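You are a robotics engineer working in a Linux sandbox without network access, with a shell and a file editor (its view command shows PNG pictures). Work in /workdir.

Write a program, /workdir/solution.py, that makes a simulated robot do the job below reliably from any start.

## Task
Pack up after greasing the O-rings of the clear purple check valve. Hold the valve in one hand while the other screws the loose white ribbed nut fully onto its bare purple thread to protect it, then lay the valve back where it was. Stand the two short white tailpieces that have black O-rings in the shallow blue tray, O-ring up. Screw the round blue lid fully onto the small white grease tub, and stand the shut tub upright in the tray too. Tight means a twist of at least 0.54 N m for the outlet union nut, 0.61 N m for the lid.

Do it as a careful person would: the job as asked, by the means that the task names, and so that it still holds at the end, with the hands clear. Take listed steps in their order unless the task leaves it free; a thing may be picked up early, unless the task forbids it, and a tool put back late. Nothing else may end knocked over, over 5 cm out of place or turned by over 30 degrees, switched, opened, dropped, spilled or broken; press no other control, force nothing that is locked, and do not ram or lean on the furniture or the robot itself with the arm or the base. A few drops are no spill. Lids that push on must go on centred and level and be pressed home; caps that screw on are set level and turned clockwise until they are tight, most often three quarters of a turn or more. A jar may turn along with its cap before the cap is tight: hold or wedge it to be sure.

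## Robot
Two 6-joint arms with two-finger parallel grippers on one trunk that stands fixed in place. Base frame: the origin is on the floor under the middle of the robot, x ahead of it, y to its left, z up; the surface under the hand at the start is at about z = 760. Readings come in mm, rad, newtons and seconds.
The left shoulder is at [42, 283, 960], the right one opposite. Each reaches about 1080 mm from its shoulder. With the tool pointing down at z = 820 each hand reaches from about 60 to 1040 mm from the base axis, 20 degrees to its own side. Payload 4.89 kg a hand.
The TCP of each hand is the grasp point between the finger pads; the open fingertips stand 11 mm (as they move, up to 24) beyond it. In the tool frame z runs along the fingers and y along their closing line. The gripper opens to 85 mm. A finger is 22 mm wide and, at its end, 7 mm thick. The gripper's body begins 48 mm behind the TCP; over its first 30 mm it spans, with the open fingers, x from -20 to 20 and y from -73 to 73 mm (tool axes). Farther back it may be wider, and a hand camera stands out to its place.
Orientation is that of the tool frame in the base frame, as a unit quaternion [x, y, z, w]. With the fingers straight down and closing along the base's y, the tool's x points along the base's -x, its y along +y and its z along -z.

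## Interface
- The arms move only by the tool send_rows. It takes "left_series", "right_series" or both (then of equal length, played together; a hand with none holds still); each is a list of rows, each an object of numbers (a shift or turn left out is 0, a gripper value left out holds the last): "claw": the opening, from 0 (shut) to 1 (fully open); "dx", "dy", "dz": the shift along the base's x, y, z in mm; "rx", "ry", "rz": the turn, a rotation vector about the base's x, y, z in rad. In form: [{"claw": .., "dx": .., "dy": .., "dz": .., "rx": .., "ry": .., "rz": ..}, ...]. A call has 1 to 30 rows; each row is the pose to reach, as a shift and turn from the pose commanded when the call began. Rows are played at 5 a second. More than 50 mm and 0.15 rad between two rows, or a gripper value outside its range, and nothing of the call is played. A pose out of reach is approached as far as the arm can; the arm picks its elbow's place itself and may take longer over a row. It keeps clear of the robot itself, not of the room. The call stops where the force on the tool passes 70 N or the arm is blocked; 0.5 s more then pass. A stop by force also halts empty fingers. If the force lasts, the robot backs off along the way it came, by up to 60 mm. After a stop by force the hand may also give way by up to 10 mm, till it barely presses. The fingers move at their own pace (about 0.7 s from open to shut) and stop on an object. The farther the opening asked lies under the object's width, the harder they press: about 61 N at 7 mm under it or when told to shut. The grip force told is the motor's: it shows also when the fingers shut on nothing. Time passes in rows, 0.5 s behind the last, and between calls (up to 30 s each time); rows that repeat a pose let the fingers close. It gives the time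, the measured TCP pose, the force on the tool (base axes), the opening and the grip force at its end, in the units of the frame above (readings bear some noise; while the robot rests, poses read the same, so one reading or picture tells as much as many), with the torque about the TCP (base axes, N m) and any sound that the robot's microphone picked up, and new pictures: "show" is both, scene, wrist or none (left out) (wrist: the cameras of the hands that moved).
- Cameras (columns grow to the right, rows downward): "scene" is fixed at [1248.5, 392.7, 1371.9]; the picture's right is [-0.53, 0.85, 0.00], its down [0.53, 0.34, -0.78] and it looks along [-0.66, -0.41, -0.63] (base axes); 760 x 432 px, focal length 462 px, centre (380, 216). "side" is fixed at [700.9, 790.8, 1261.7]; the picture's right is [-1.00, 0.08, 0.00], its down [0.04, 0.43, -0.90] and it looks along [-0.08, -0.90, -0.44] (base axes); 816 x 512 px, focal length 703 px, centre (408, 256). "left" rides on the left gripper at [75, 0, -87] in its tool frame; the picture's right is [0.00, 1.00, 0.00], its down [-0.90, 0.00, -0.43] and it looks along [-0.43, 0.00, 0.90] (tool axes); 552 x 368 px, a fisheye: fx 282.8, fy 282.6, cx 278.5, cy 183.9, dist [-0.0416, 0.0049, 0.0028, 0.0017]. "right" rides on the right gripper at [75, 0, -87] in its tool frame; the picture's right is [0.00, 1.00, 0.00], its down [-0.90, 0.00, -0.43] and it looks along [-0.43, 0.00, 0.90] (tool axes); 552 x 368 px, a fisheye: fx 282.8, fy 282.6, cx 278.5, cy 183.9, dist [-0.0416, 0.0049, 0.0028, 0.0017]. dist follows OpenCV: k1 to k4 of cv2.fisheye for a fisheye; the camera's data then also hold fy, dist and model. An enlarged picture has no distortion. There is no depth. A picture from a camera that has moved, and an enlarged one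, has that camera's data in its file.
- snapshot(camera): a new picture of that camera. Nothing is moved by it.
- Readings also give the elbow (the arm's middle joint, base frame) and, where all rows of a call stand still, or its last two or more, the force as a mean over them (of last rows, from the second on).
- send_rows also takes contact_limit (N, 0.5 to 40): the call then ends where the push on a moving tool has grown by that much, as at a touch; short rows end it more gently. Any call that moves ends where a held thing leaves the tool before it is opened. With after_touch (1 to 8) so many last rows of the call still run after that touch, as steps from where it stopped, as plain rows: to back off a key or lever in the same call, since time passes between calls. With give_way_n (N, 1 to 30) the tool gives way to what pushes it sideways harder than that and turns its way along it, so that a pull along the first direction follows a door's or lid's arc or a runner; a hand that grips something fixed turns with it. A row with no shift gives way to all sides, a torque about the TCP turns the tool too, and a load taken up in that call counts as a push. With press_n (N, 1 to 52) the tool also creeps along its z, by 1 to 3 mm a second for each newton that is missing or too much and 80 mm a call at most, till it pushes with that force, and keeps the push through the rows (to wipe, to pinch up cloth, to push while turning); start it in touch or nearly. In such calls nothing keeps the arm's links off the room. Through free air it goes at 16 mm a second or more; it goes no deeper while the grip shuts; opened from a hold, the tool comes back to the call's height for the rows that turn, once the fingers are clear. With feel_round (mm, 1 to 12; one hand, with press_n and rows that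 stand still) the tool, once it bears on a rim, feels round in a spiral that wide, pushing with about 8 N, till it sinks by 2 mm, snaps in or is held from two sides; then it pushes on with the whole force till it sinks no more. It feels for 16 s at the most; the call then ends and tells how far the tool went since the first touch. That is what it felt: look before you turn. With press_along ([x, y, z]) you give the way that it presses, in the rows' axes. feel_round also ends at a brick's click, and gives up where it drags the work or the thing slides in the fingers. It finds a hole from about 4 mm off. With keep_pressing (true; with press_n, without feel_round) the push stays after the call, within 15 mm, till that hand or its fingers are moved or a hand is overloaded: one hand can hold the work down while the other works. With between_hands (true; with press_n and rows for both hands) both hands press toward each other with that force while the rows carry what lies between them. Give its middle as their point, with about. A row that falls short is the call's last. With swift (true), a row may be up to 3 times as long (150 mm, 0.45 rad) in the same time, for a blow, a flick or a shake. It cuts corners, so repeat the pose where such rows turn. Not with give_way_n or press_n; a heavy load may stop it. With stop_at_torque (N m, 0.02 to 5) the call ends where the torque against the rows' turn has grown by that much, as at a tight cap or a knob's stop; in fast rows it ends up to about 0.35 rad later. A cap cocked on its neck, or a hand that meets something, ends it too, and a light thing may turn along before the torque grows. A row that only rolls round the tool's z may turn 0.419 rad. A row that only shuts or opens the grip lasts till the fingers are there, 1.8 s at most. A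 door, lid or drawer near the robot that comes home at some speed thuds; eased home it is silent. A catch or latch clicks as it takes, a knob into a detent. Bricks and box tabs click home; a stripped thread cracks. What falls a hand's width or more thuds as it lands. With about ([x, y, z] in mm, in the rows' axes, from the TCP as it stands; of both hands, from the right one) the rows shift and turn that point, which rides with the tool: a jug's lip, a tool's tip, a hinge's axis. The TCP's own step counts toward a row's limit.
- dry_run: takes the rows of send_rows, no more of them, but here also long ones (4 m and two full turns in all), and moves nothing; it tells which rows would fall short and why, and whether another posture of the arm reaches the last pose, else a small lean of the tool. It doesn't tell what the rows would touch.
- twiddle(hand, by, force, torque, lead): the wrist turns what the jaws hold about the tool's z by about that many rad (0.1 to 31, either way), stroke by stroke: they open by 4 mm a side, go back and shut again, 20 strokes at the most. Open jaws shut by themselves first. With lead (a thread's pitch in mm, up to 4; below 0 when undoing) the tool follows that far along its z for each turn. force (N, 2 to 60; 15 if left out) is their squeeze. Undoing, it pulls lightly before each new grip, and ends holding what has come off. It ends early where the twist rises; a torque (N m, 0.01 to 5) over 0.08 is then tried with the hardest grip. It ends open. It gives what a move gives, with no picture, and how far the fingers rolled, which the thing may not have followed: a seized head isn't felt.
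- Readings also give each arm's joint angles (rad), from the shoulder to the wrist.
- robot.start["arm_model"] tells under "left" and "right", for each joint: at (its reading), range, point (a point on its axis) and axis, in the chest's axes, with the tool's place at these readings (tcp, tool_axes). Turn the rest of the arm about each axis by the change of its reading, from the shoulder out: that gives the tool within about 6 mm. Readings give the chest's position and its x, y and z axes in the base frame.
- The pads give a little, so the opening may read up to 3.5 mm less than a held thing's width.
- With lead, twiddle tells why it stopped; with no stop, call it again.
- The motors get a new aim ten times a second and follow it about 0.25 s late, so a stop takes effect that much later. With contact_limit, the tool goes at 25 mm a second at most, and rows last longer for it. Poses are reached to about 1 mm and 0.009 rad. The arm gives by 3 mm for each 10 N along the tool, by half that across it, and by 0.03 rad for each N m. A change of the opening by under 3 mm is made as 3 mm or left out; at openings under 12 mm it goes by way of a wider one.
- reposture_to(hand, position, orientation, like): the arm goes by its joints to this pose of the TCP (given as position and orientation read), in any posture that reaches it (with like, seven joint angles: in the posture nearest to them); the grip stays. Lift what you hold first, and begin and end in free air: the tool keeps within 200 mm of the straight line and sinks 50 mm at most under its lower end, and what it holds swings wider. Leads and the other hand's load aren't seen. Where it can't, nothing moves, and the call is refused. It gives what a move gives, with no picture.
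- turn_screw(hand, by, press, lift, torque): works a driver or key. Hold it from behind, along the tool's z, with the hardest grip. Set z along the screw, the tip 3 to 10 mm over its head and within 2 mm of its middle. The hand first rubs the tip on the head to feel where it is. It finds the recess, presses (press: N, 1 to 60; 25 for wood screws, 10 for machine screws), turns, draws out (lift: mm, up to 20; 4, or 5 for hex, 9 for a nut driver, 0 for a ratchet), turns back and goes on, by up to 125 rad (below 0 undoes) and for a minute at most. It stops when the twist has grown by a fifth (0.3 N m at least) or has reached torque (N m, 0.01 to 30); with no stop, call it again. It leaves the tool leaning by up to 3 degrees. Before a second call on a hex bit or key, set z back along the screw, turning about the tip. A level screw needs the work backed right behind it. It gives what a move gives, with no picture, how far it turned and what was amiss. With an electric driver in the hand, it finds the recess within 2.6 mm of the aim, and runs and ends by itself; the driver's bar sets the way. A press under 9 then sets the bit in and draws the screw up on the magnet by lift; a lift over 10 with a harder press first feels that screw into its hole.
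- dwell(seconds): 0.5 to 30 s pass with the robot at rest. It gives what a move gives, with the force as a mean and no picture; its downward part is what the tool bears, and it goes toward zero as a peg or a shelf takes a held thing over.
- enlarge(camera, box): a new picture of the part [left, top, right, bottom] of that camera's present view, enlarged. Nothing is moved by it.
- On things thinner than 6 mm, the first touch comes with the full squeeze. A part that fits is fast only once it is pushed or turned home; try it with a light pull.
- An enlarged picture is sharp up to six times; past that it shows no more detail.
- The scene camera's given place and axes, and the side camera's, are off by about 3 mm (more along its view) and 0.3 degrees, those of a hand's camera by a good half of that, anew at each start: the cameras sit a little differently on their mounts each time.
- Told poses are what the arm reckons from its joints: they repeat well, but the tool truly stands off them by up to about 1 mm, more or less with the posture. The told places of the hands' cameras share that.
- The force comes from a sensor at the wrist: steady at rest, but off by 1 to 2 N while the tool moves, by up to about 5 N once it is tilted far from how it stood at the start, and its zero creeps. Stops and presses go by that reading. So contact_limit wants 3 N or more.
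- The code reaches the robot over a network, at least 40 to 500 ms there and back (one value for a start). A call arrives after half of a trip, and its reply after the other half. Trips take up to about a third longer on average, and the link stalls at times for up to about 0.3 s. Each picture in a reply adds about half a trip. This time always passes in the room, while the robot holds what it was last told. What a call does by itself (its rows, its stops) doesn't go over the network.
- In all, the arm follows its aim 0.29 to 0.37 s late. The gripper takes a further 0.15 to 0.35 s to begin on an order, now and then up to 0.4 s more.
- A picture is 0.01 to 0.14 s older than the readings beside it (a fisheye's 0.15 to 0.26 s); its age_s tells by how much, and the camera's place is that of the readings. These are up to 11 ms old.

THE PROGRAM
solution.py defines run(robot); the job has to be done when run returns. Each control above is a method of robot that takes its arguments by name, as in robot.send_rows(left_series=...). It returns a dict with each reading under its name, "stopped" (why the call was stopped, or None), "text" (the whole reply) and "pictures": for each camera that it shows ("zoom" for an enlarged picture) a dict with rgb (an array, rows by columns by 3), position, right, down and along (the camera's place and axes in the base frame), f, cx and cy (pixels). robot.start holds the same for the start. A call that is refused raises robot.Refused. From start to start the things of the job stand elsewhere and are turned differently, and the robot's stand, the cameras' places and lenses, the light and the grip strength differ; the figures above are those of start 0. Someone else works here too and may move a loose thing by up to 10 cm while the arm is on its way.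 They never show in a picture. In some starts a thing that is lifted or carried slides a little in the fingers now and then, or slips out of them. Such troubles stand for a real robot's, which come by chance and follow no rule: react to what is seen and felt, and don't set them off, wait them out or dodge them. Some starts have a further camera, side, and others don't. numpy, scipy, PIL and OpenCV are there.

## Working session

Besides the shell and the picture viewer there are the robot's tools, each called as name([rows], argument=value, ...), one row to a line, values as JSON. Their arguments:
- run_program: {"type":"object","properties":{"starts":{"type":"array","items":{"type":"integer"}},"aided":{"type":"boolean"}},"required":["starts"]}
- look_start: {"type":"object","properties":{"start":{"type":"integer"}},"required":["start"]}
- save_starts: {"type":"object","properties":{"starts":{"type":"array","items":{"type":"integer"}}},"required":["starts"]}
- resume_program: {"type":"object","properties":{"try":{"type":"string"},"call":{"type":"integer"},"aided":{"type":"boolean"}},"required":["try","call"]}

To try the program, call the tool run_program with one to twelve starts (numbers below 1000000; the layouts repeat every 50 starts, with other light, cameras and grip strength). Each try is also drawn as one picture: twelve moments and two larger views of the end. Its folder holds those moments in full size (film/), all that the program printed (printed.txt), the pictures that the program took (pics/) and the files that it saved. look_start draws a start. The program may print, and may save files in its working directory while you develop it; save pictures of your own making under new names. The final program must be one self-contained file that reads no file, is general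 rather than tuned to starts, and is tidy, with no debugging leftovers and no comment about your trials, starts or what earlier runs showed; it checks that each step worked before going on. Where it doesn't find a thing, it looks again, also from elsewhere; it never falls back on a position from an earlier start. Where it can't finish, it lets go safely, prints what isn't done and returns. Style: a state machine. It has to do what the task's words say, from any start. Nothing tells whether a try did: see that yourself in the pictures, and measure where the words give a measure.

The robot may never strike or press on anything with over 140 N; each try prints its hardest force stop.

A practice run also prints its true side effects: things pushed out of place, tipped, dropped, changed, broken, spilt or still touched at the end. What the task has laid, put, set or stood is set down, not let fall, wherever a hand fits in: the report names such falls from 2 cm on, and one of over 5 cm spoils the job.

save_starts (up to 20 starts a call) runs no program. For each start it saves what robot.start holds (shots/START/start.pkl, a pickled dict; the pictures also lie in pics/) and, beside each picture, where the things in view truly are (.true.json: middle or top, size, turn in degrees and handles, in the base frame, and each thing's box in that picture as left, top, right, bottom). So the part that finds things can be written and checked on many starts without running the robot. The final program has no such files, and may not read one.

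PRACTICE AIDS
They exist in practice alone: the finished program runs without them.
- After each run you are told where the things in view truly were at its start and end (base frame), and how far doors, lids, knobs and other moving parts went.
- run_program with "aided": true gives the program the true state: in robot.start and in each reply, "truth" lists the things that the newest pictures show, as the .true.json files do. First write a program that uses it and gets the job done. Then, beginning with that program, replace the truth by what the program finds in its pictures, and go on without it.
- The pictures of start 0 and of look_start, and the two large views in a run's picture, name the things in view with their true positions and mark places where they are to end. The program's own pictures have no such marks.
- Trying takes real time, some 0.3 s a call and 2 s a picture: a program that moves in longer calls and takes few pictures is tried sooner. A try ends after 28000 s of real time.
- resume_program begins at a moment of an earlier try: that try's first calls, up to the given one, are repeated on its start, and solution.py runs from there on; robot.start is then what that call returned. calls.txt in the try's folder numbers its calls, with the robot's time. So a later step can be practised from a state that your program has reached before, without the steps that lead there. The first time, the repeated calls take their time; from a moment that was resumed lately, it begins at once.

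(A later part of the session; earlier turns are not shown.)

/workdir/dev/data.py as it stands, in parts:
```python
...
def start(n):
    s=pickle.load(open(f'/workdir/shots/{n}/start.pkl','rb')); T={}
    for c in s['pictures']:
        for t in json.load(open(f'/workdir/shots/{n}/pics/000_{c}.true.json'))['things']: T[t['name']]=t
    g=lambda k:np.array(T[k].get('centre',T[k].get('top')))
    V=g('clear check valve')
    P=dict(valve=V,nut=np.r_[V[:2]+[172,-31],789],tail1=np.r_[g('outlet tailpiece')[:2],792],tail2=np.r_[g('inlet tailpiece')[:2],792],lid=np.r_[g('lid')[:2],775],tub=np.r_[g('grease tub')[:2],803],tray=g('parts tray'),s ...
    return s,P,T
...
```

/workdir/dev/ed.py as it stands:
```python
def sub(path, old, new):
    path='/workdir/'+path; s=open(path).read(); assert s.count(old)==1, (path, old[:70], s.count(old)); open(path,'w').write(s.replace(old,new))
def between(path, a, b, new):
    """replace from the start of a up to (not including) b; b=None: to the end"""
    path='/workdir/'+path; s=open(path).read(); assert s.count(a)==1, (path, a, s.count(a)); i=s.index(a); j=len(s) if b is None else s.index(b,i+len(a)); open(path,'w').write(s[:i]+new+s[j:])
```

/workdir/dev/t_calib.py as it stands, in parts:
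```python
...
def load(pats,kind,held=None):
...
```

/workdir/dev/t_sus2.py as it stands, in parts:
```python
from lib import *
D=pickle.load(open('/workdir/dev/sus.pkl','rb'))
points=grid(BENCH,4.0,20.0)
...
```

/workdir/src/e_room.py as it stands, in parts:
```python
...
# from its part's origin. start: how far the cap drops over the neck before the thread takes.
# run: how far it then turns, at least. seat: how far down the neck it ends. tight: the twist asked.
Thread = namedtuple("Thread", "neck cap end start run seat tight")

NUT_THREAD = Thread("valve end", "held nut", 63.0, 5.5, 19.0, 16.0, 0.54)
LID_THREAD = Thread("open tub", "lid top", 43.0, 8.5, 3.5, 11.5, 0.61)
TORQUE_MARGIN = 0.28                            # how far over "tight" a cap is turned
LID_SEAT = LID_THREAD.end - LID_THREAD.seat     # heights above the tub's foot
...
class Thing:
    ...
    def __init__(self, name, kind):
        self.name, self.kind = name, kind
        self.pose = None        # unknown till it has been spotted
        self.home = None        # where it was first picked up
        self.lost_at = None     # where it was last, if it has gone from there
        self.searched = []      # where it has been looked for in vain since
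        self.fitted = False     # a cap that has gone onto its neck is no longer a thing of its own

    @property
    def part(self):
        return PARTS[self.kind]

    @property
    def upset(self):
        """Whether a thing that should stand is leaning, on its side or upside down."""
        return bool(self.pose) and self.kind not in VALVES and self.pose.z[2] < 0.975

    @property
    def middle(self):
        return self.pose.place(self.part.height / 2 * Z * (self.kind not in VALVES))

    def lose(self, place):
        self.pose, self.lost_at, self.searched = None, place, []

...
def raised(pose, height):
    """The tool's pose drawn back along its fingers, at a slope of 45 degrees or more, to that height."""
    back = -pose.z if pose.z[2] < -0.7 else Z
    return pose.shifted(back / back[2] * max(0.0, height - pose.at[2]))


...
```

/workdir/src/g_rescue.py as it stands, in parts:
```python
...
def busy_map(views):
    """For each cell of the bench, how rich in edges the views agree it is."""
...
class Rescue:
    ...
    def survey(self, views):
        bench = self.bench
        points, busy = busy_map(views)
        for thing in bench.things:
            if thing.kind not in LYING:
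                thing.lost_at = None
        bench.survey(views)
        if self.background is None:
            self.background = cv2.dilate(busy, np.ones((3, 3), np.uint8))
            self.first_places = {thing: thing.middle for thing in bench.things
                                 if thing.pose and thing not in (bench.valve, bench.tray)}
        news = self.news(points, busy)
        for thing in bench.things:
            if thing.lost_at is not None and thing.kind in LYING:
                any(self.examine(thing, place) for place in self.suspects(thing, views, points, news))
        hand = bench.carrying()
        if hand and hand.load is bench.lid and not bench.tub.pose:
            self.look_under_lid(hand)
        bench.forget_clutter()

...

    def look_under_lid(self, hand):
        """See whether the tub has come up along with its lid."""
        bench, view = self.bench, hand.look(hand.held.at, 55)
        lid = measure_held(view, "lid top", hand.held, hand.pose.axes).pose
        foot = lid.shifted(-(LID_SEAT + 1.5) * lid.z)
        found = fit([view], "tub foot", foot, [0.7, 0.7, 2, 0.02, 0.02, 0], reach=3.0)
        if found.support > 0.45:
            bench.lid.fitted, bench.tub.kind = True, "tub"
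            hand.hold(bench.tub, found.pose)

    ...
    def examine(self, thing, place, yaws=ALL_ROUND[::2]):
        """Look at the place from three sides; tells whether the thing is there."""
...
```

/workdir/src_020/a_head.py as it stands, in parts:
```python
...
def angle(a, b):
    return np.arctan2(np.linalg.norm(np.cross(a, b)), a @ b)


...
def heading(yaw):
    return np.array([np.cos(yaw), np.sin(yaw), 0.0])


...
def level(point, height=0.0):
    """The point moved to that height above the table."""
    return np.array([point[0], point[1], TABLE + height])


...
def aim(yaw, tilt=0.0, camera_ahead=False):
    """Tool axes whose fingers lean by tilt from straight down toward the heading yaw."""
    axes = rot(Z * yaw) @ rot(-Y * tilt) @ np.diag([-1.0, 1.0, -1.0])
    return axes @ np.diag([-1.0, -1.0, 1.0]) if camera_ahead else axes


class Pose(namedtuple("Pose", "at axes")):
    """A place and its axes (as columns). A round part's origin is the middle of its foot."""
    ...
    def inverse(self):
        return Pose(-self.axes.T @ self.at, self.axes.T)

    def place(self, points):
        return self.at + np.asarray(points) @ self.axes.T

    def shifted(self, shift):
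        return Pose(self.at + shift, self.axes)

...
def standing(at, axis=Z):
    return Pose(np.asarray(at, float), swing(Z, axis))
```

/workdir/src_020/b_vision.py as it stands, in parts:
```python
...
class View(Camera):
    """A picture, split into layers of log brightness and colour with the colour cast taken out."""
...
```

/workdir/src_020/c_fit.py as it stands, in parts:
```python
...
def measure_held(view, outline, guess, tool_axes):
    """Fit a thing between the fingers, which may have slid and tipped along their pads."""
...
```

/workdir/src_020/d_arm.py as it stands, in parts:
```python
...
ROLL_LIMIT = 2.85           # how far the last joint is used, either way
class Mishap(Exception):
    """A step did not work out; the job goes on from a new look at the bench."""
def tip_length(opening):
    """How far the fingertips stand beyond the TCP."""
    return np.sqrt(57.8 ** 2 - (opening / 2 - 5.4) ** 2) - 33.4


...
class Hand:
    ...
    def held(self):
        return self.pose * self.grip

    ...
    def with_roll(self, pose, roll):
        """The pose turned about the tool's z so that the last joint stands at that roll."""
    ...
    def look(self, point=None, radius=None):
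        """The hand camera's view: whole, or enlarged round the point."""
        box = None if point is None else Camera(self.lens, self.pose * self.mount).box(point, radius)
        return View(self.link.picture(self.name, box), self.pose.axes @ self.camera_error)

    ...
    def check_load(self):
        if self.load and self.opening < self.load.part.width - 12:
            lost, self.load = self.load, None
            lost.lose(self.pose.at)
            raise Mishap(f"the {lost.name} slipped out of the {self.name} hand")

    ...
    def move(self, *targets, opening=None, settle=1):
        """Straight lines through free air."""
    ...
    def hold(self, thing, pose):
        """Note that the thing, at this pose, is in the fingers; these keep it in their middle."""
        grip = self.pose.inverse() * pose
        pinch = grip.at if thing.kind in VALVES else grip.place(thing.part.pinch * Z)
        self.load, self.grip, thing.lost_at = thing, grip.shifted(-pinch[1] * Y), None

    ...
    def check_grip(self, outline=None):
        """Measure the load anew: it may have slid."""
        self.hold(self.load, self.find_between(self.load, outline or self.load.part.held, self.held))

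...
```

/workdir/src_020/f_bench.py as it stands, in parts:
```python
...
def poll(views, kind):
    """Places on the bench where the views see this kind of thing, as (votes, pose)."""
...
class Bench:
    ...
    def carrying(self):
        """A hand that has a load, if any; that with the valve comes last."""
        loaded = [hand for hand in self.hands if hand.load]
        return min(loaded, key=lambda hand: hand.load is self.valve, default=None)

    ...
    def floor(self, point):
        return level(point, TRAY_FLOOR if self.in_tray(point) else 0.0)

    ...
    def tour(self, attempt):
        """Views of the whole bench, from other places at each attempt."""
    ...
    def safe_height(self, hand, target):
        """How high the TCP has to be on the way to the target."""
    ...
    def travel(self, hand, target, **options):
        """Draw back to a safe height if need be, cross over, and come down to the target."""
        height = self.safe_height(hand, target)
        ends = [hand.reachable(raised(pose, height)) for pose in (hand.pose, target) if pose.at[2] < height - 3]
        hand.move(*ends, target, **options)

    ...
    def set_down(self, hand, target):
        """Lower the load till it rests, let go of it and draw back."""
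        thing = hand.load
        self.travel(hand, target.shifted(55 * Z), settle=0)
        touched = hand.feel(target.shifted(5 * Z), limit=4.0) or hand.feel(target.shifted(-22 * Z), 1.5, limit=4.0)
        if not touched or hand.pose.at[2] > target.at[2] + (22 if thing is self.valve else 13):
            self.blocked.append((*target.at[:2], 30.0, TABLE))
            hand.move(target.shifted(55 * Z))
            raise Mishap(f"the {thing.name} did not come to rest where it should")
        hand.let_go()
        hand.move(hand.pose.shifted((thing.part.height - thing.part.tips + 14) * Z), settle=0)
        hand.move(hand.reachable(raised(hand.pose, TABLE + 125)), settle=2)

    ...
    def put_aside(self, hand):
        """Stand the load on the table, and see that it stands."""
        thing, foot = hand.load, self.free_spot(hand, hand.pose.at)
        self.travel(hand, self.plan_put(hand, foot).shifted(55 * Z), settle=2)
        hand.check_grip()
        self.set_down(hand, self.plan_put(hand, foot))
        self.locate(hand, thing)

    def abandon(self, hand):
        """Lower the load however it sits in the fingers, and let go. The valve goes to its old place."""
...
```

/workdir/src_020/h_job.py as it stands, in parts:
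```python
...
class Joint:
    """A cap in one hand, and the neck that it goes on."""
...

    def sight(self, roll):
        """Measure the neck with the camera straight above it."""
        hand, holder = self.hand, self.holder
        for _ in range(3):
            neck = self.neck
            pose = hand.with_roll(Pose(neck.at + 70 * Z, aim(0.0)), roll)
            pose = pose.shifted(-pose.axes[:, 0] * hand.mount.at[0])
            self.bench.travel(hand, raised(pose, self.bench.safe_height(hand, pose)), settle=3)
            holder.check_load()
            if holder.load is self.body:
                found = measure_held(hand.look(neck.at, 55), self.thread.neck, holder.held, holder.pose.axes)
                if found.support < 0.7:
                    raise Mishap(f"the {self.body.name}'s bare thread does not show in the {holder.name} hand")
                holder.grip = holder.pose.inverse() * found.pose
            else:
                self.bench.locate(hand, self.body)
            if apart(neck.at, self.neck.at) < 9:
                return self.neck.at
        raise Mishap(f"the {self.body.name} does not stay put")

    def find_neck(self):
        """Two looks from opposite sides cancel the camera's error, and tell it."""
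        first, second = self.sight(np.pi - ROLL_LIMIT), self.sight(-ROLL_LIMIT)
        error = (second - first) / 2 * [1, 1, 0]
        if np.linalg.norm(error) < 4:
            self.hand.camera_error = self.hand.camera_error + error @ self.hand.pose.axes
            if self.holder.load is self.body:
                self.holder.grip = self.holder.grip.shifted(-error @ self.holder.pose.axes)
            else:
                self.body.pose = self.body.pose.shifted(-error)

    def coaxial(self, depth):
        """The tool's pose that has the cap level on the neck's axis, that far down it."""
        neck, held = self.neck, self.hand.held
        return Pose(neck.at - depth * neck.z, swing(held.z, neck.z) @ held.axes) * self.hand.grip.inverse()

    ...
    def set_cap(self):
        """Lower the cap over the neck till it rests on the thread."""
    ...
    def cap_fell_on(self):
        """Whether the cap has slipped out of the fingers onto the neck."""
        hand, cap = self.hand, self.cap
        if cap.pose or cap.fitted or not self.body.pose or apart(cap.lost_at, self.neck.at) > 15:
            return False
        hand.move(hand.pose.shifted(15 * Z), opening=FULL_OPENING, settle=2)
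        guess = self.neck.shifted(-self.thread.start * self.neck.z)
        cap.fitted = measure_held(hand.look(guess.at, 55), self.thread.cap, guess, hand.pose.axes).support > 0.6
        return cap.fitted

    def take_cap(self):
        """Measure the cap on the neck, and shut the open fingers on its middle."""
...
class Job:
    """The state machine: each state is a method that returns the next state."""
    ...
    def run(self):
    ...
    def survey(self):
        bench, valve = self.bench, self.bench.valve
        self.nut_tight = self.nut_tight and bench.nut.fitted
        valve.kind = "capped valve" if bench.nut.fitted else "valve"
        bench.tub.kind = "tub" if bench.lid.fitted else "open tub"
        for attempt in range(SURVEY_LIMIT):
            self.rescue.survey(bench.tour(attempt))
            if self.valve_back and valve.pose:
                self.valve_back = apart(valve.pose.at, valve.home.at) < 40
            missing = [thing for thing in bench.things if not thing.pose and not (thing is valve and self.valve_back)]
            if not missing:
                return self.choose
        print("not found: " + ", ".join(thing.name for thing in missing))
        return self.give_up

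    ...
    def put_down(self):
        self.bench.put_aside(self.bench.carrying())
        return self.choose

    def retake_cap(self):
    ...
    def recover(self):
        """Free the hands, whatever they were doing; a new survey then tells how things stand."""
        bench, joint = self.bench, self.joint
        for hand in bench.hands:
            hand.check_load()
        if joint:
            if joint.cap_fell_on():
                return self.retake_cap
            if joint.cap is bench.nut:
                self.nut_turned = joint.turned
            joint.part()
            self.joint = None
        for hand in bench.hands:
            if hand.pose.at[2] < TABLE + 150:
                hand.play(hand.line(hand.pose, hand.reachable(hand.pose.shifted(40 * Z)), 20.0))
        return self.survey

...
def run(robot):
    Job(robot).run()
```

```bash
cd /workdir; cat > /tmp/e.py <<'EOF'
import sys; sys.path.insert(0,'/workdir/dev')
from ed import *
# fingertips
sub('src/d_arm.py','''    @property
    def roll(self):
''','''    @property
    def tips(self):
        """The corners of the fingertips, in the tool's axes."""
        return [[x, 0.0, tip_length(self.opening)] for x in (-11.0, 11.0)]

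    @property
    def roll(self):
''')
sub('src/f_bench.py','''        thing = hand.load
        self.travel(hand, target.shifted(55 * Z), settle=0)
''','''        thing = hand.load
        target = target.shifted(max(0.0, self.floor(target.at)[2] - np.min(target.place(hand.tips)[:, 2])) * Z)
        self.travel(hand, target.shifted(55 * Z), settle=0)
''')
sub('src/f_bench.py','"""Lower the load till it rests, let go of it and draw back."""','"""Lower the load till it rests, or the fingertips do; let go of it and draw back."""')
sub('src/e_room.py','''# run: how far it then turns, at least. seat: how far down the neck it ends. tight: the twist asked.
Thread = namedtuple("Thread", "neck cap end start run seat tight")

NUT_THREAD = Thread("valve end", "held nut", 63.0, 5.5, 19.0, 16.0, 0.54)
LID_THREAD = Thread("open tub", "lid top", 43.0, 8.5, 3.5, 11.5, 0.61)
''','''# run: how far it then turns, at least. seat: how far down the neck it ends. room: how far the
# fingertips may reach beyond the cap. tight: the twist asked.
Thread = namedtuple("Thread", "neck cap end start run seat room tight")

NUT_THREAD = Thread("valve end", "held nut", 63.0, 5.5, 19.0, 16.0, 17.0, 0.54)
LID_THREAD = Thread("open tub", "lid top", 43.0, 8.5, 3.5, 11.5, 6.0, 0.61)
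''')
between('src/h_job.py','    def sight(self, roll):','            holder.check_load()\n            if holder.load is self.body:\n                found','''    def stand_over(self, roll, settle):
        """Bring the hand's camera straight above the neck."""
        hand = self.hand
        pose = hand.with_roll(Pose(self.neck.at + 70 * Z, aim(0.0)), roll)
        pose = pose.shifted(-pose.axes[:, 0] * hand.mount.at[0])
        self.bench.travel(hand, raised(pose, self.bench.safe_height(hand, pose)), settle=settle)

    def sight(self, roll):
        """Measure the neck from above."""
        hand, holder = self.hand, self.holder
        for _ in range(3):
            neck = self.neck
            self.stand_over(roll, 3)
''')
sub('src/h_job.py','''        first, second = self.sight(np.pi - ROLL_LIMIT), self.sight(-ROLL_LIMIT)
''','''        first = self.sight(np.pi - ROLL_LIMIT)
        self.stand_over(np.pi / 2 - ROLL_LIMIT, 0)
        second = self.sight(-ROLL_LIMIT)
''')
sub('src/h_job.py','''            hand.check_grip()
            hand.move(self.coaxial(-30.0), settle=0)
''','''            hand.check_grip()
            if np.min(hand.grip.inverse().place(hand.tips)[:, 2]) < -thread.room:
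                raise Mishap(f"the {self.cap.name} has slid too deep between the fingers")
            hand.move(self.coaxial(-30.0), settle=0)
''')
sub('src/h_job.py','''        """Whether the cap has slipped out of the fingers onto the neck."""''','''        """Whether the cap has slipped out of the fingers onto the thread. One that lies askew is taken again."""''')
sub('src/h_job.py','''        cap.fitted = measure_held(hand.look(guess.at, 55), self.thread.cap, guess, hand.pose.axes).support > 0.6
        return cap.fitted
''','''        found = measure_held(hand.look(guess.at, 55), self.thread.cap, guess, hand.pose.axes)
        if found.support > 0.6:
            cap.pose = found.pose
            cap.fitted = np.linalg.norm(cap.pose.at - guess.at) < 6 and angle(cap.pose.z, guess.z) < 0.12
            if not cap.fitted:
                self.take_cap()
        return cap.fitted
''')
sub('src/h_job.py','''            joint.part()
            self.joint = None
        for hand''','''            joint.part()
            self.joint = None
            if joint.hand.load is bench.lid and bench.tub.pose:
                return self.put_down
        for hand''')
sub('src/h_job.py','''        self.bench.put_aside(self.bench.carrying())
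        return self.choose
''','''        """Stand the load on the table; a cap that comes back from its neck may have turned over."""
        bench, hand = self.bench, self.bench.carrying()
        thing = hand.load
        bench.put_aside(hand)
        if thing in (bench.nut, bench.lid):
            self.rescue.examine(thing, thing.pose.at)
        return self.choose
''')
sub('src/h_job.py','''            self.rescue.survey(bench.tour(attempt))
''','''            self.rescue.survey(bench.tour(attempt))
            self.lid_tight = self.lid_tight and bench.lid.fitted
''')
sub('src/g_rescue.py','''        points, busy = busy_map(views)
        for thing in bench.things:
''','''        points, busy = busy_map(views)
        if bench.lid.fitted and any(votes > 2.0 for votes, _ in poll(views, "open tub")):
            self.unfit_lid()
        for thing in bench.things:
''')
sub('src/g_rescue.py','''    def look_under_lid(self, hand):
''','''    def unfit_lid(self):
        """Note that the tub stands open: what was taken for it was only its lid."""
        bench, tub, hand = self.bench, self.bench.tub, self.bench.carrying()
        if hand and hand.load is tub:
            hand.hold(bench.lid, hand.held.shifted(LID_SEAT * hand.held.z))
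        else:
            bench.lid.lose(tub.pose.at if tub.pose else tub.lost_at)
        bench.lid.fitted, tub.kind, tub.pose = False, "open tub", None

    def look_under_lid(self, hand):
''')
EOF
python /tmp/e.py; grep -n "HELD" runs/017_start15*/log.txt runs/017_start16*/log.txt | grep -B0 -A0 "lid top\|held nut" | head -0; for r in runs/017_start15*; do grep -A8 "INJECT slip" $r/log.txt | grep HELD | cut -c1-200; done; sed -n 1,58p src/d_arm.py
```

```text
# ---------------------------------------------------------------- arms

FULL_OPENING = 85.0
ROLL_LIMIT = 2.85           # how far the last joint is used, either way


class Mishap(Exception):
    """A step did not work out; the job goes on from a new look at the bench."""


def tip_length(opening):
    """How far the fingertips stand beyond the TCP."""
    return np.sqrt(57.8 ** 2 - (opening / 2 - 5.4) ** 2) - 33.4


def row(shift, turn):
    return dict(zip(("dx", "dy", "dz", "rx", "ry", "rz"), map(float, (*shift, *turn))))


def turning_rows(turn, step):
    """Rows that make the turn in equal steps of at most that size."""
    count = int(np.ceil(np.linalg.norm(turn) / step))
    return [row(np.zeros(3), turn * k / count) for k in range(1, count + 1)]


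class Kinematics:
    """The arm's chain of joints, from the model that the robot gives."""

    def __init__(self, model, chest):
        self.used = [i for i, axis in enumerate(model["axis"]) if np.any(axis)]
        self.rest = np.array(model["at"])[self.used]
        self.limits = np.array(model["range"])[self.used] + [0.1, -0.1]
        self.limits[2, 0] = 0.27            # keep the elbow a little bent
        self.points = chest.place(np.array(model["point"])[self.used])
        self.axes = unit(np.array(model["axis"])[self.used] @ chest.axes.T)
        self.tool = chest * Pose(np.array(model["tcp"]), rot(rotvec(np.array(model["tool_axes"]).T)))

    def forward(self, joints):
        """The tool's pose, and a point on and the direction of each joint's axis."""
        moved = Pose(np.zeros(3), np.eye(3))
        points, axes = [], []
        for turn, point, axis in zip(rot(self.axes * (joints - self.rest)[:, None]), self.points, self.axes):
            points.append(moved.place(point))
            axes.append(moved.axes @ axis)
            moved = moved * Pose(point - turn @ point, turn)
        return moved * self.tool, np.array(points), np.array(axes)

    def solve(self, target):
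        """Joint angles for the pose, with the elbow up and the wrist outward, or None."""
        joints = self.rest.copy()
        for _ in range(30):
            pose, points, axes = self.forward(joints)
            error = np.r_[(target.at - pose.at) / 300, np.cross(pose.z, target.z)]
            shifts, leans = np.cross(axes, pose.at - points).T / 300, axes.T - np.outer(pose.z, axes @ pose.z)
            jacobian = np.vstack([shifts, leans])[:, :5]
            if np.abs(error).max() < 1e-3:
                roll = rotvec(target.axes @ pose.axes.T) @ axes[5]
                joints[5] = (joints[5] + roll + np.pi) % (2 * np.pi) - np.pi
```

```bash
cd /workdir; ls runs | grep 017; for r in runs/017_*; do grep -A14 "INJECT slip" $r/log.txt | grep "HELD\|INJECT" | cut -c1-200; done; echo; grep -h "HELD held nut" runs/019*/log.txt | head -3 | cut -c1-200; echo "grip z at set_cap (nut, lid):"; for r in runs/01[6-9]* runs/02*; do [ -f $r/log.txt ] && awk '/ - set_cap/{f=1} f&&/depth .*-> None/{c++; if(c%2==0){print $9,$10,$11; f=0}}' $r/log.txt | tr '\n' ' ' ; echo $r; done | cut -c1-120
```

```text
017_start1104
017_start1503
017_start1554
017_start1605
017_start1656
017_start1707
017_start428
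018_start3017
INJECT slip nut [602.9, -19.9, 1049.3] [0.01, 0.0, 1.0]
   HELD held nut guess [603.3, -19.8, 1049.0] -> [603.09, -19.18, 1034.78] z [-0.003, 0.003, 1.0] support 0.90 TRUE [602.0, -20.0, 1049.0] yaw -148.0 tilt 0
INJECT slip lid [542.7, -11.3, 811.2] [-0.0, -0.0, 1.0]
   HELD lid top guess [542.4, -11.0, 794.5] -> [544.96, -5.71, 794.55] z [0.015, -0.013, 1.0] support 0.98 TRUE [545.0, -5.0, 802.0] yaw 70.0 tilt 0

   HELD held nut guess [529.6, -31.0, 1089.7] -> [532.75, -30.56, 1089.96] z [-0.013, -0.001, 1.0] support 0.86 TRUE [532.0, -31.0, 1104.0] yaw -150.0 tilt 0
   HELD held nut guess [601.3, -20.5, 1031.7] -> [601.15, -20.17, 1032.52] z [-0.021, 0.019, 1.0] support 0.88 TRUE [601.0, -20.0, 1047.0] yaw -116.0 tilt 1
   HELD held nut guess [601.6, -19.8, 1028.7] -> [601.1, -20.31, 1029.86] z [-0.025, 0.021, 0.999] support 0.91 TRUE [601.0, -20.0, 1044.0] yaw -82.0 tilt 1
grip z at set_cap (nut, lid):
-0.06, 20.9] z 0.04, 22.61] z runs/016_start1100
-0.1, 21.22] z -0.01, 22.78] z runs/016_start1101
0.01, 21.49] z -0.02, 23.14] z runs/016_start1102
0.01, 22.2] z -0.06, 21.7] z runs/016_start1103
0.03, 21.31] z runs/016_start1104
-0.05, 21.34] z -0.02, 29.11] z runs/016_start1106
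-0.05, 22.08] z -0.0, 22.9] z runs/016_start1107
-0.12, 22.2] z -0.02, 28.25] z runs/016_start1108
-0.05, 22.39] z 0.02, 22.79] z runs/016_start1109
-0.01, 28.4] z -0.07, 21.99] z runs/016_start37
-0.02, 22.32] z 0.03, 22.83] z runs/016_start38
-0.06, 22.6] z -0.03, 23.3] z runs/016_start39
0.0, 32.4] z -0.02, 18.77] z runs/017_start1104
-0.08, 35.83] z -0.03, 22.4] z runs/017_start1503
-0.05, 22.84] z 0.01, 22.62] z runs/017_start1554
-0.07, 21.49] z -0.01, 22.12] z runs/017_start1605
-0.01, 21.9] z 0.0, 32.37] z runs/017_start1656
-0.09, 21.82] z -0.03, 20.4] z runs/017_start1707
-0.03, 21.54] z runs/017_start428
-0.03, 22.47] z -0.05, 23.01] z runs/018_start3010
-0.07, 26.13] z 0.01, 21.94] z runs/018_start3011
0.0, 28.23] z 0.06, 21.09] z runs/018_start3012
0.07, 22.88] z 0.05, 14.23] z runs/018_start3013
0.11, 21.99] z 0.06, 23.08] z runs/018_start3014
-0.08, 21.72] z 0.02, 22.58] z runs/018_start3015
0.09, 22.68] z -0.01, 18.06] z runs/018_start3016
-0.02, 22.2] z -0.06, 22.33] z runs/018_start3017
-0.0, 22.07] z 0.0, 22.36] z runs/018_start3018
-0.01, 22.0] z -0.02, 21.85] z runs/018_start3019
-0.06, 22.31] z -0.01, 22.36] z runs/018_start3020
-0.1, 22.22] z -0.01, 22.3] z runs/018_start3021
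-0.02, 22.05] z -0.04, 21.78] z runs/019_start3022
-0.09, 22.12] z -0.02, 22.07] z runs/019_start3023
-0.04, 22.64] z 0.04, 22.87] z runs/019_start3024
-0.04, 21.01] z 0.01, 17.36] z runs/019_start3025
-0.1, 21.97] z 0.04, 22.6] z runs/019_start3026
-0.07, 36.17] z 0.03, 7.15] z runs/019_start3027
-0.02, 21.71] z -0.03, 22.84] z runs/019_start3028
-0.01, 11.14] z -0.08, 22.07] z -0.03, 22.09] z runs/019_start3029
-0.08, 21.42] z 0.01, 23.23] z runs/019_start3030
-0.08, 22.65] z -0.01, 15.34] z runs/019_start3031
-0.12, 33.85] z -0.05, 21.59] z runs/019_start3032
0.02, 22.35] z -0.03, 18.59] z runs/019_start3033
-0.02, 27.9] z 0.01, 22.98] z runs/020_start1755
0.03, 22.5] z 0.03, 21.99] z runs/020_start1808
-0.1, 21.52] z -0.05, 22.86] z runs/020_start3029
-0.04, 21.9] z -0.01, 10.75] z runs/020_start530
-0.03, 21.87] z -0.01, 22.36] z runs/020_start561
0.03, 20.34] z -0.02, 22.25] z runs/020_start785
0.02, 21.61] z runs/020_start872
0.02, 22.25] z -0.07, 22.43] z runs/020_start935
runs/021_start126
runs/021_start255
-0.02, 21.63] z -0.04, 21.99] z runs/021_start3034
-0.07, 22.22] z 0.02, 5.39] z runs/021_start3035
-0.01, 21.6] z 0.05, 22.65] z runs/021_start3036
0.1, 21.81] z -0.04, 22.91] z runs/021_start3037
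-0.01, 22.02] z -0.0, 22.63] z runs/021_start3038
runs/021_start306
-0.03, 22.06] z runs/021_start428
0.02, 22.2] z -0.01, 22.19] z runs/021_start872
```

save_starts(starts=[3035])

```text
shots/3035: start.pkl, pics/000_scene.true.json, pics/000_right.true.json, pics/000_left.true.json, pics/000_side.true.json
```

```bash
cd /workdir; cat dev/build.py; sed -n 148,156p runs/021_start3035/calls.txt | cut -c1-150; sed -n 180,190p runs/021_start3035/calls.txt | cut -c1-150; grep "SURVEY\|MEASURE" runs/021_start3035/log.txt | sed -n 1,45p | cut -c1-150
```

```text
import sys,glob
src='\n\n\n'.join(open(f).read().strip('\n') for f in sorted(glob.glob('/workdir/src/[a-z]_*.py')))+'\n'
for extra in sys.argv[1:]:
    src+='\n\n'+open(f'/workdir/dev/{extra}.py').read()
open('/workdir/solution.py','w').write(src)
compile(src,'solution.py','exec'); print(len(src.split('\n')),'lines')
148 297.0 s send_rows
149 301.1 s send_rows
150 301.2 s enlarge
151 307.6 s send_rows
152 307.7 s enlarge
153 308.0 s enlarge
154 311.4 s send_rows
155 312.7 s send_rows
156 314.0 s send_rows
180 376.0 s enlarge
181 376.2 s enlarge
182 377.8 s send_rows
183 379.1 s send_rows
184 380.0 s send_rows
185 381.8 s send_rows
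186 383.8 s send_rows
187 383.9 s enlarge
188 387.6 s send_rows
189 387.6 s enlarge
190 391.5 s send_rows
     SURVEY valve valve [706.5, -44.8, 790.5] [-0.89, -0.45, 0.0] TRUE [691.0, -54.0, 791.0] yaw 111.0 tilt 90
     SURVEY nut nut [870.0, -78.0, 760.0] [0.0, 0.0, 1.0] TRUE [863.0, -85.0, 774.0] yaw 45.0 tilt 0
     SURVEY first tailpiece tailpiece [716.0, 102.0, 760.0] [0.0, 0.0, 1.0] TRUE [707.0, 99.0, 776.0] yaw 45.0 tilt 0
     SURVEY second tailpiece tailpiece [820.0, -184.0, 760.0] [0.0, 0.0, 1.0] TRUE [820.0, -184.0, 776.0] yaw 45.0 tilt 0
     SURVEY lid lid [590.0, 122.0, 760.0] [0.0, 0.0, 1.0] TRUE [587.0, 120.0, 767.0] yaw 45.0 tilt 0
     SURVEY tub open tub [424.0, 70.0, 760.0] [0.0, 0.0, 1.0] TRUE [424.0, 68.0, 781.0] yaw 40.0 tilt 0
     SURVEY tray tray [925.5, 64.5, 760.0] [0.0, 0.0, 1.0] TRUE [919.0, 59.0, 764.0] yaw -44.0 tilt None
   MEASURE valve guess [706.5, -44.8, 790.5] -> [692.57, -55.43, 786.73] z [0.931, 0.365, -0.0] yaw -68.6 support 0.81 TRUE [691.0, -54.0, 791.0] yaw 
   MEASURE valve guess [692.6, -55.4, 790.5] -> [691.88, -51.0, 788.41] z [0.932, 0.363, -0.0] yaw -68.7 support 0.81 TRUE [691.0, -54.0, 791.0] yaw 1
   MEASURE valve guess [691.9, -51.0, 790.5] -> [691.5, -50.98, 788.39] z [0.932, 0.362, -0.0] yaw -68.8 support 0.86 TRUE [691.0, -54.0, 791.0] yaw 1
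   MEASURE nut guess [870.0, -78.0, 760.0] -> [861.95, -84.56, 760.93] z [0.0, 0.0, 1.0] yaw 0.0 support 0.97 TRUE [863.0, -85.0, 774.0] yaw 45.0 tilt
   MEASURE nut guess [861.9, -84.6, 760.0] -> [862.13, -84.73, 760.71] z [0.0, 0.0, 1.0] yaw 0.0 support 0.97 TRUE [863.0, -85.0, 774.0] yaw 45.0 tilt
   MEASURE nut guess [862.1, -84.7, 760.0] -> [862.2, -84.99, 760.59] z [0.0, 0.0, 1.0] yaw 0.0 support 0.98 TRUE [863.0, -85.0, 774.0] yaw 45.0 tilt 
   MEASURE capped valve guess [691.3, -51.6, 790.5] -> [685.6, -53.29, 785.7] z [0.928, 0.372, -0.0] yaw -68.1 support 0.79 TRUE [685.0, -56.0, 791.0]
   MEASURE valve guess [691.3, -51.6, 790.5] -> [680.45, -54.32, 778.96] z [0.93, 0.367, -0.0] yaw -68.5 support 0.33 TRUE [685.0, -56.0, 791.0] yaw 1
   MEASURE tailpiece guess [716.0, 102.0, 760.0] -> [705.56, 99.9, 758.63] z [0.0, 0.0, 1.0] yaw 0.0 support 1.00 TRUE [707.0, 99.0, 776.0] yaw 45.0 t
   MEASURE tailpiece guess [705.6, 99.9, 760.0] -> [705.62, 100.2, 759.4] z [0.0, 0.0, 1.0] yaw 0.0 support 1.00 TRUE [707.0, 99.0, 776.0] yaw 45.0 ti
   MEASURE tailpiece guess [705.6, 100.2, 760.0] -> [705.76, 100.18, 759.87] z [0.0, 0.0, 1.0] yaw 0.0 support 1.00 TRUE [707.0, 99.0, 776.0] yaw 45.0
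   MEASURE tray guess [925.5, 64.5, 760.0] -> [917.81, 59.65, 758.55] z [0.0, 0.0, 1.0] yaw 136.0 support 0.78 TRUE [919.0, 59.0, 764.0] yaw -44.0 til
   MEASURE tailpiece guess [862.0, 76.0, 764.0] -> [861.06, 75.4, 764.02] z [0.0, 0.0, 1.0] yaw 0.0 support 1.00 TRUE [863.0, 75.0, 780.0] yaw 75.0 ti
   MEASURE tailpiece guess [820.0, -184.0, 760.0] -> [818.66, -183.67, 759.96] z [0.0, 0.0, 1.0] yaw 0.0 support 1.00 TRUE [820.0, -184.0, 776.0] yaw 
   MEASURE tailpiece guess [818.7, -183.7, 760.0] -> [818.93, -183.69, 760.08] z [0.0, 0.0, 1.0] yaw 0.0 support 0.99 TRUE [820.0, -184.0, 776.0] yaw 
   MEASURE tray guess [917.8, 59.7, 760.0] -> [921.39, 58.59, 758.97] z [0.0, 0.0, 1.0] yaw 135.9 support 0.67 TRUE [919.0, 59.0, 764.0] yaw -44.0 til
   MEASURE tailpiece guess [922.7, 94.1, 764.0] -> [924.01, 93.35, 763.63] z [0.0, 0.0, 1.0] yaw 0.0 support 0.98 TRUE [922.0, 94.0, 780.0] yaw 167.0 
   MEASURE lid guess [590.0, 122.0, 760.0] -> [588.57, 119.17, 759.1] z [0.0, 0.0, 1.0] yaw 0.0 support 0.96 TRUE [587.0, 120.0, 767.0] yaw 45.0 tilt 
   MEASURE lid guess [588.6, 119.2, 760.0] -> [588.36, 119.08, 759.8] z [0.0, 0.0, 1.0] yaw 0.0 support 0.97 TRUE [587.0, 120.0, 767.0] yaw 45.0 tilt 
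   MEASURE open tub guess [424.0, 70.0, 760.0] -> [425.36, 70.21, 760.2] z [0.0, 0.0, 1.0] yaw 0.0 support 1.00 TRUE [424.0, 68.0, 781.0] yaw 40.0 til
   MEASURE open tub guess [425.4, 70.2, 760.0] -> [422.72, 68.05, 760.03] z [0.0, 0.0, 1.0] yaw 0.0 support 1.00 TRUE [424.0, 68.0, 781.0] yaw 40.0 ti
   MEASURE open tub guess [424.0, 69.1, 760.0] -> [425.12, 68.32, 760.02] z [0.0, 0.0, 1.0] yaw 0.0 support 1.00 TRUE [425.0, 68.0, 781.0] yaw 36.0 ti
   MEASURE open tub guess [425.1, 68.3, 760.0] -> [424.95, 68.3, 759.93] z [0.0, 0.0, 1.0] yaw 0.0 support 1.00 TRUE [425.0, 68.0, 781.0] yaw 36.0 til
   MEASURE open tub guess [425.0, 68.3, 760.0] -> [426.64, 68.84, 760.05] z [0.0, 0.0, 1.0] yaw 0.0 support 1.00 TRUE [426.0, 68.0, 781.0] yaw 35.0 ti
   MEASURE open tub guess [426.6, 68.8, 760.0] -> [426.96, 68.56, 759.88] z [0.0, 0.0, 1.0] yaw 0.0 support 1.00 TRUE [426.0, 68.0, 781.0] yaw 35.0 ti
     SURVEY valve capped valve [685.6, -53.3, 790.5] [0.93, 0.37, -0.0] TRUE [685.0, -56.0, 791.0] yaw 112.0 tilt 90
     SURVEY first tailpiece tailpiece [861.1, 75.4, 764.0] [0.0, 0.0, 1.0] TRUE [863.0, 75.0, 780.0] yaw 75.0 tilt 0
     SURVEY second tailpiece tailpiece [924.0, 93.3, 764.0] [0.0, 0.0, 1.0] TRUE [922.0, 94.0, 780.0] yaw 167.0 tilt 0
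     SURVEY tray tray [921.4, 58.6, 760.0] [0.0, 0.0, 1.0] TRUE [919.0, 59.0, 764.0] yaw -44.0 tilt None
   MEASURE tub guess [637.3, 250.2, 760.0] -> [630.33, 255.66, 757.93] z [0.0, 0.0, 1.0] yaw 0.0 support 0.33 TRUE [444.0, 59.0, 781.0] yaw 147.0 tilt
   MEASURE tub guess [820.3, 149.2, 760.0] -> [821.24, 156.58, 758.23] z [0.0, 0.0, 1.0] yaw 0.0 support 0.29 TRUE [444.0, 59.0, 781.0] yaw 147.0 tilt
   MEASURE tub guess [618.3, 255.2, 760.0] -> [630.47, 253.49, 756.33] z [0.0, 0.0, 1.0] yaw 0.0 support 0.33 TRUE [444.0, 59.0, 781.0] yaw 147.0 tilt
   MEASURE tub guess [652.3, 245.2, 760.0] -> [643.36, 250.06, 757.17] z [0.0, 0.0, 1.0] yaw 0.0 support 0.24 TRUE [444.0, 59.0, 781.0] yaw 147.0 tilt
   MEASURE tub guess [732.3, 285.2, 760.0] -> [732.28, 285.21, 760.0] z [0.0, 0.0, 1.0] yaw 0.0 support 0.00 TRUE [444.0, 59.0, 781.0] yaw 147.0 tilt 
     SURVEY valve capped valve [685.6, -53.3, 790.5] [0.93, 0.37, -0.0] TRUE [685.0, -56.0, 791.0] yaw 112.0 tilt 90
     SURVEY first tailpiece tailpiece [861.1, 75.4, 764.0] [0.0, 0.0, 1.0] TRUE [863.0, 75.0, 780.0] yaw 75.0 tilt 0
     SURVEY second tailpiece tailpiece [924.0, 93.3, 764.0] [0.0, 0.0, 1.0] TRUE [922.0, 94.0, 780.0] yaw 167.0 tilt 0
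     SURVEY tub tub None None None
```

```bash
cd /workdir; cat > dev/resume.py <<'EOF'
# ======== dev: rebuild the job's state for resume_program
import json as _json, glob as _glob
def _pic(run, name):
    f = f'/workdir/runs/{run}/pics/{name}.json'
    c = {k: (np.array(v) if isinstance(v, list) else v) for k, v in _json.load(open(f)).items()}
    c['rgb'] = cv2.imread(f[:-4] + 'png')[:, :, ::-1].copy(); return c
def _first_tour(run):
    names = sorted(f.split('/')[-1][:-5] for f in _glob.glob(f'/workdir/runs/{run}/pics/*.json') if 'true' not in f and 'zoom' not in f and '/000_' not in f)
    return [View(_pic(run, n)) for n in names[:6]]
_CASES = {3035: ('021_start3035', (685.6, -53.3), [(861.1, 75.4), (924.0, 93.3)]), 872: ('020_start872', (687.8, -51.2), [(942.8, 66.4), (882.3, 77.1)])}
def _resumed(robot):
    now = robot.start; t = now['time_s']
    n = int(__import__('re').search(r'start(\d+)', __import__('os').getcwd())[1]); run_, valve, tails = _CASES[n]
    robot.start = _pickle.load(open(f'/workdir/shots/{n}/start.pkl', 'rb'))
    job = Job(robot); b = job.bench; left, right = b.hands
    job.rescue.survey(_first_tour(run_))
    b.link.readings = now
    b.nut.fitted = job.nut_tight = job.valve_back = True; b.valve.kind = 'capped valve'
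    b.valve.pose = b.valve.home = standing(level(valve, 30.5), heading(0.38))
    for thing, p in zip(b.tailpieces, tails): thing.pose = standing(level(p, 4.0))
    left.camera_error = np.array([-0.4, 1.7, 2.3]) * (n == 3035)
    lid = standing(left.pose.at - 22.3 * Z)
    if n == 872:
        b.lid.lose(right.pose.at); state = job.survey
    elif t < 381:
        left.hold(b.lid, lid); job.joint = Joint(b, left, b.lid, b.tub, LID_THREAD)
        def state():
            job.joint.set_cap(); return job.start_lid
    elif t < 390:
        b.tub.pose = standing(level([426.8, 68.7])); b.lid.lose(left.pose.at); job.joint = Joint(b, left, b.lid, b.tub, LID_THREAD); state = job.recover
    else:
        b.lid.fitted = True; b.tub.kind = 'tub'; left.hold(b.tub, standing(left.pose.at - 35 * Z)); state = job.recover
    first, survey = [state], job.survey
    def begin():
        job.survey = survey
        return first[0]()
    job.survey = begin
    job.run()
_run0 = _resumed
EOF
python dev/build.py hook resume
```

```text
2108 lines
```

save_starts(starts=[872])

```text
shots/872: start.pkl, pics/000_scene.true.json, pics/000_right.true.json, pics/000_left.true.json, pics/000_side.true.json
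```

resume_program(try="021_start3035", call=151, aided=true)

```text
start 3035: the program ran to its end; ended at 578 s after 138 calls; force stops 0; side effects: none; picture: runs/024_start3035/film.png
truly, at the start (base frame, mm): clear check valve middle [691.0, -54.0, 791.0], turned 111.0 degrees; outlet tailpiece middle [820.0, -184.0, 776.0], turned 45.0 degrees; parts tray top [919.0, 59.0, 764.0], turned -44.0 degrees; inlet tailpiece middle [707.0, 99.0, 776.0], turned 45.0 degrees; grease tub middle [424.0, 68.0, 781.0], turned 40.0 degrees; desk sign back leaf middle [756.0, 212.0, 807.0], turned to 0.0 degrees (shut -20.0, open 0.0); red desk sign middle [766.0, 194.0, 807.0], turned 29.0 degrees; lid middle [587.0, 120.0, 767.0], turned 45.0 degrees; inlet o-ring middle [707.0, 99.0, 791.0], turned 45.0 degrees; inlet union nut middle [634.0, -76.0, 791.0], turned -69.0 degrees; outlet o-ring middle [820.0, -184.0, 791.0], turned 45.0 degrees; long pipe stub middle [892.0, 396.0, 777.0], turned -134.0 degrees; outlet union nut middle [863.0, -85.0, 774.0], turned 45.0 degrees; wooden dowel middle [955.0, 283.0, 764.0], turned 51.0 degrees; blue parts tray middle [919.0, 59.0, 770.0], turned -44.0 degrees
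truly, at the end (base frame, mm): clear check valve middle [685.0, -56.0, 791.0], turned 112.0 degrees; outlet tailpiece middle [922.0, 94.0, 780.0], turned 167.0 degrees; parts tray top [919.0, 59.0, 764.0], turned -44.0 degrees; inlet tailpiece middle [863.0, 75.0, 780.0], turned 75.0 degrees; grease tub middle [937.0, 21.0, 785.0], turned -76.0 degrees; inlet union nut middle [628.0, -79.0, 791.0], turned -68.0 degrees; desk sign back leaf middle [756.0, 212.0, 807.0], turned to 0.0 degrees (shut -20.0, open 0.0); red desk sign middle [766.0, 194.0, 807.0], turned 29.0 degrees
truly, parts that move: desk sign back leaf turns from -20 (shut) to 0 (open) degrees: 0 at the start, 0 to 0 on the way, 0 at the end; white ball valve handle turns from 90 (shut) to 0 (open) degrees: 0 at the start, 0 to 0 on the way, 0 at the end; gauge needle turns from 0 (shut) to 240 (open) degrees: -0 at the start, -0 to -0 on the way, -0 at the end
begin: the lid has slid too deep between the fingers
the lid is tight at 0.94 N m
stow: the tub slipped out of the left hand
done: the valve is capped and back; the tailpieces and the shut tub stand in the tray
END t 578.3 calls 138 cpu 39.8
```

resume_program(try="020_start872", call=188, aided=true)

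```text
start 872: the program ran to its end; ended at 1062 s after 237 calls; force stops 0; side effects: none; picture: runs/025_start872/film.png
truly, at the start (base frame, mm): clear check valve middle [691.0, -54.0, 791.0], turned 111.0 degrees; outlet tailpiece middle [820.0, -184.0, 776.0], turned 45.0 degrees; parts tray top [937.0, 94.0, 764.0], turned 46.0 degrees; inlet tailpiece middle [707.0, 99.0, 776.0], turned 45.0 degrees; grease tub middle [450.0, -120.0, 781.0], turned -58.0 degrees; outlet o-ring middle [820.0, -184.0, 791.0], turned 45.0 degrees; lid middle [587.0, 120.0, 767.0], turned 45.0 degrees; inlet o-ring middle [707.0, 99.0, 791.0], turned 45.0 degrees; desk sign back leaf middle [756.0, 212.0, 807.0], turned to 0.0 degrees (shut -20.0, open 0.0); red desk sign middle [766.0, 194.0, 807.0], turned 29.0 degrees; inlet union nut middle [634.0, -76.0, 791.0], turned -69.0 degrees; outlet union nut middle [863.0, -85.0, 774.0], turned 45.0 degrees
truly, at the end (base frame, mm): clear check valve middle [687.0, -52.0, 791.0], turned 112.0 degrees; outlet tailpiece middle [883.0, 76.0, 780.0], turned 35.0 degrees; parts tray top [937.0, 94.0, 764.0], turned 46.0 degrees; inlet tailpiece middle [943.0, 65.0, 780.0], turned -47.0 degrees; grease tub middle [955.0, 134.0, 785.0], turned -168.0 degrees; desk sign back leaf middle [756.0, 212.0, 807.0], turned to 0.0 degrees (shut -20.0, open 0.0); inlet union nut middle [630.0, -76.0, 791.0], turned -68.0 degrees; red desk sign middle [766.0, 194.0, 807.0], turned 29.0 degrees
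truly, parts that move: desk sign back leaf turns from -20 (shut) to 0 (open) degrees: 0 at the start, 0 to 0 on the way, 0 at the end; gauge needle turns from 0 (shut) to 240 (open) degrees: -0 at the start, -0 to -0 on the way, -0 at the end
stand_up: the left hand did not get to [486.   4. 852.]: stopped in row 6 (left hand): the held thing left the tool; the commanded pose is now the measured one
recover: the lid slipped out of the left hand
stand_up: the lid did not stay where it was put
the lid is tight at 0.95 N m
done: the valve is capped and back; the tailpieces and the shut tub stand in the tray
END t 1061.8 calls 237 cpu 87.0
```

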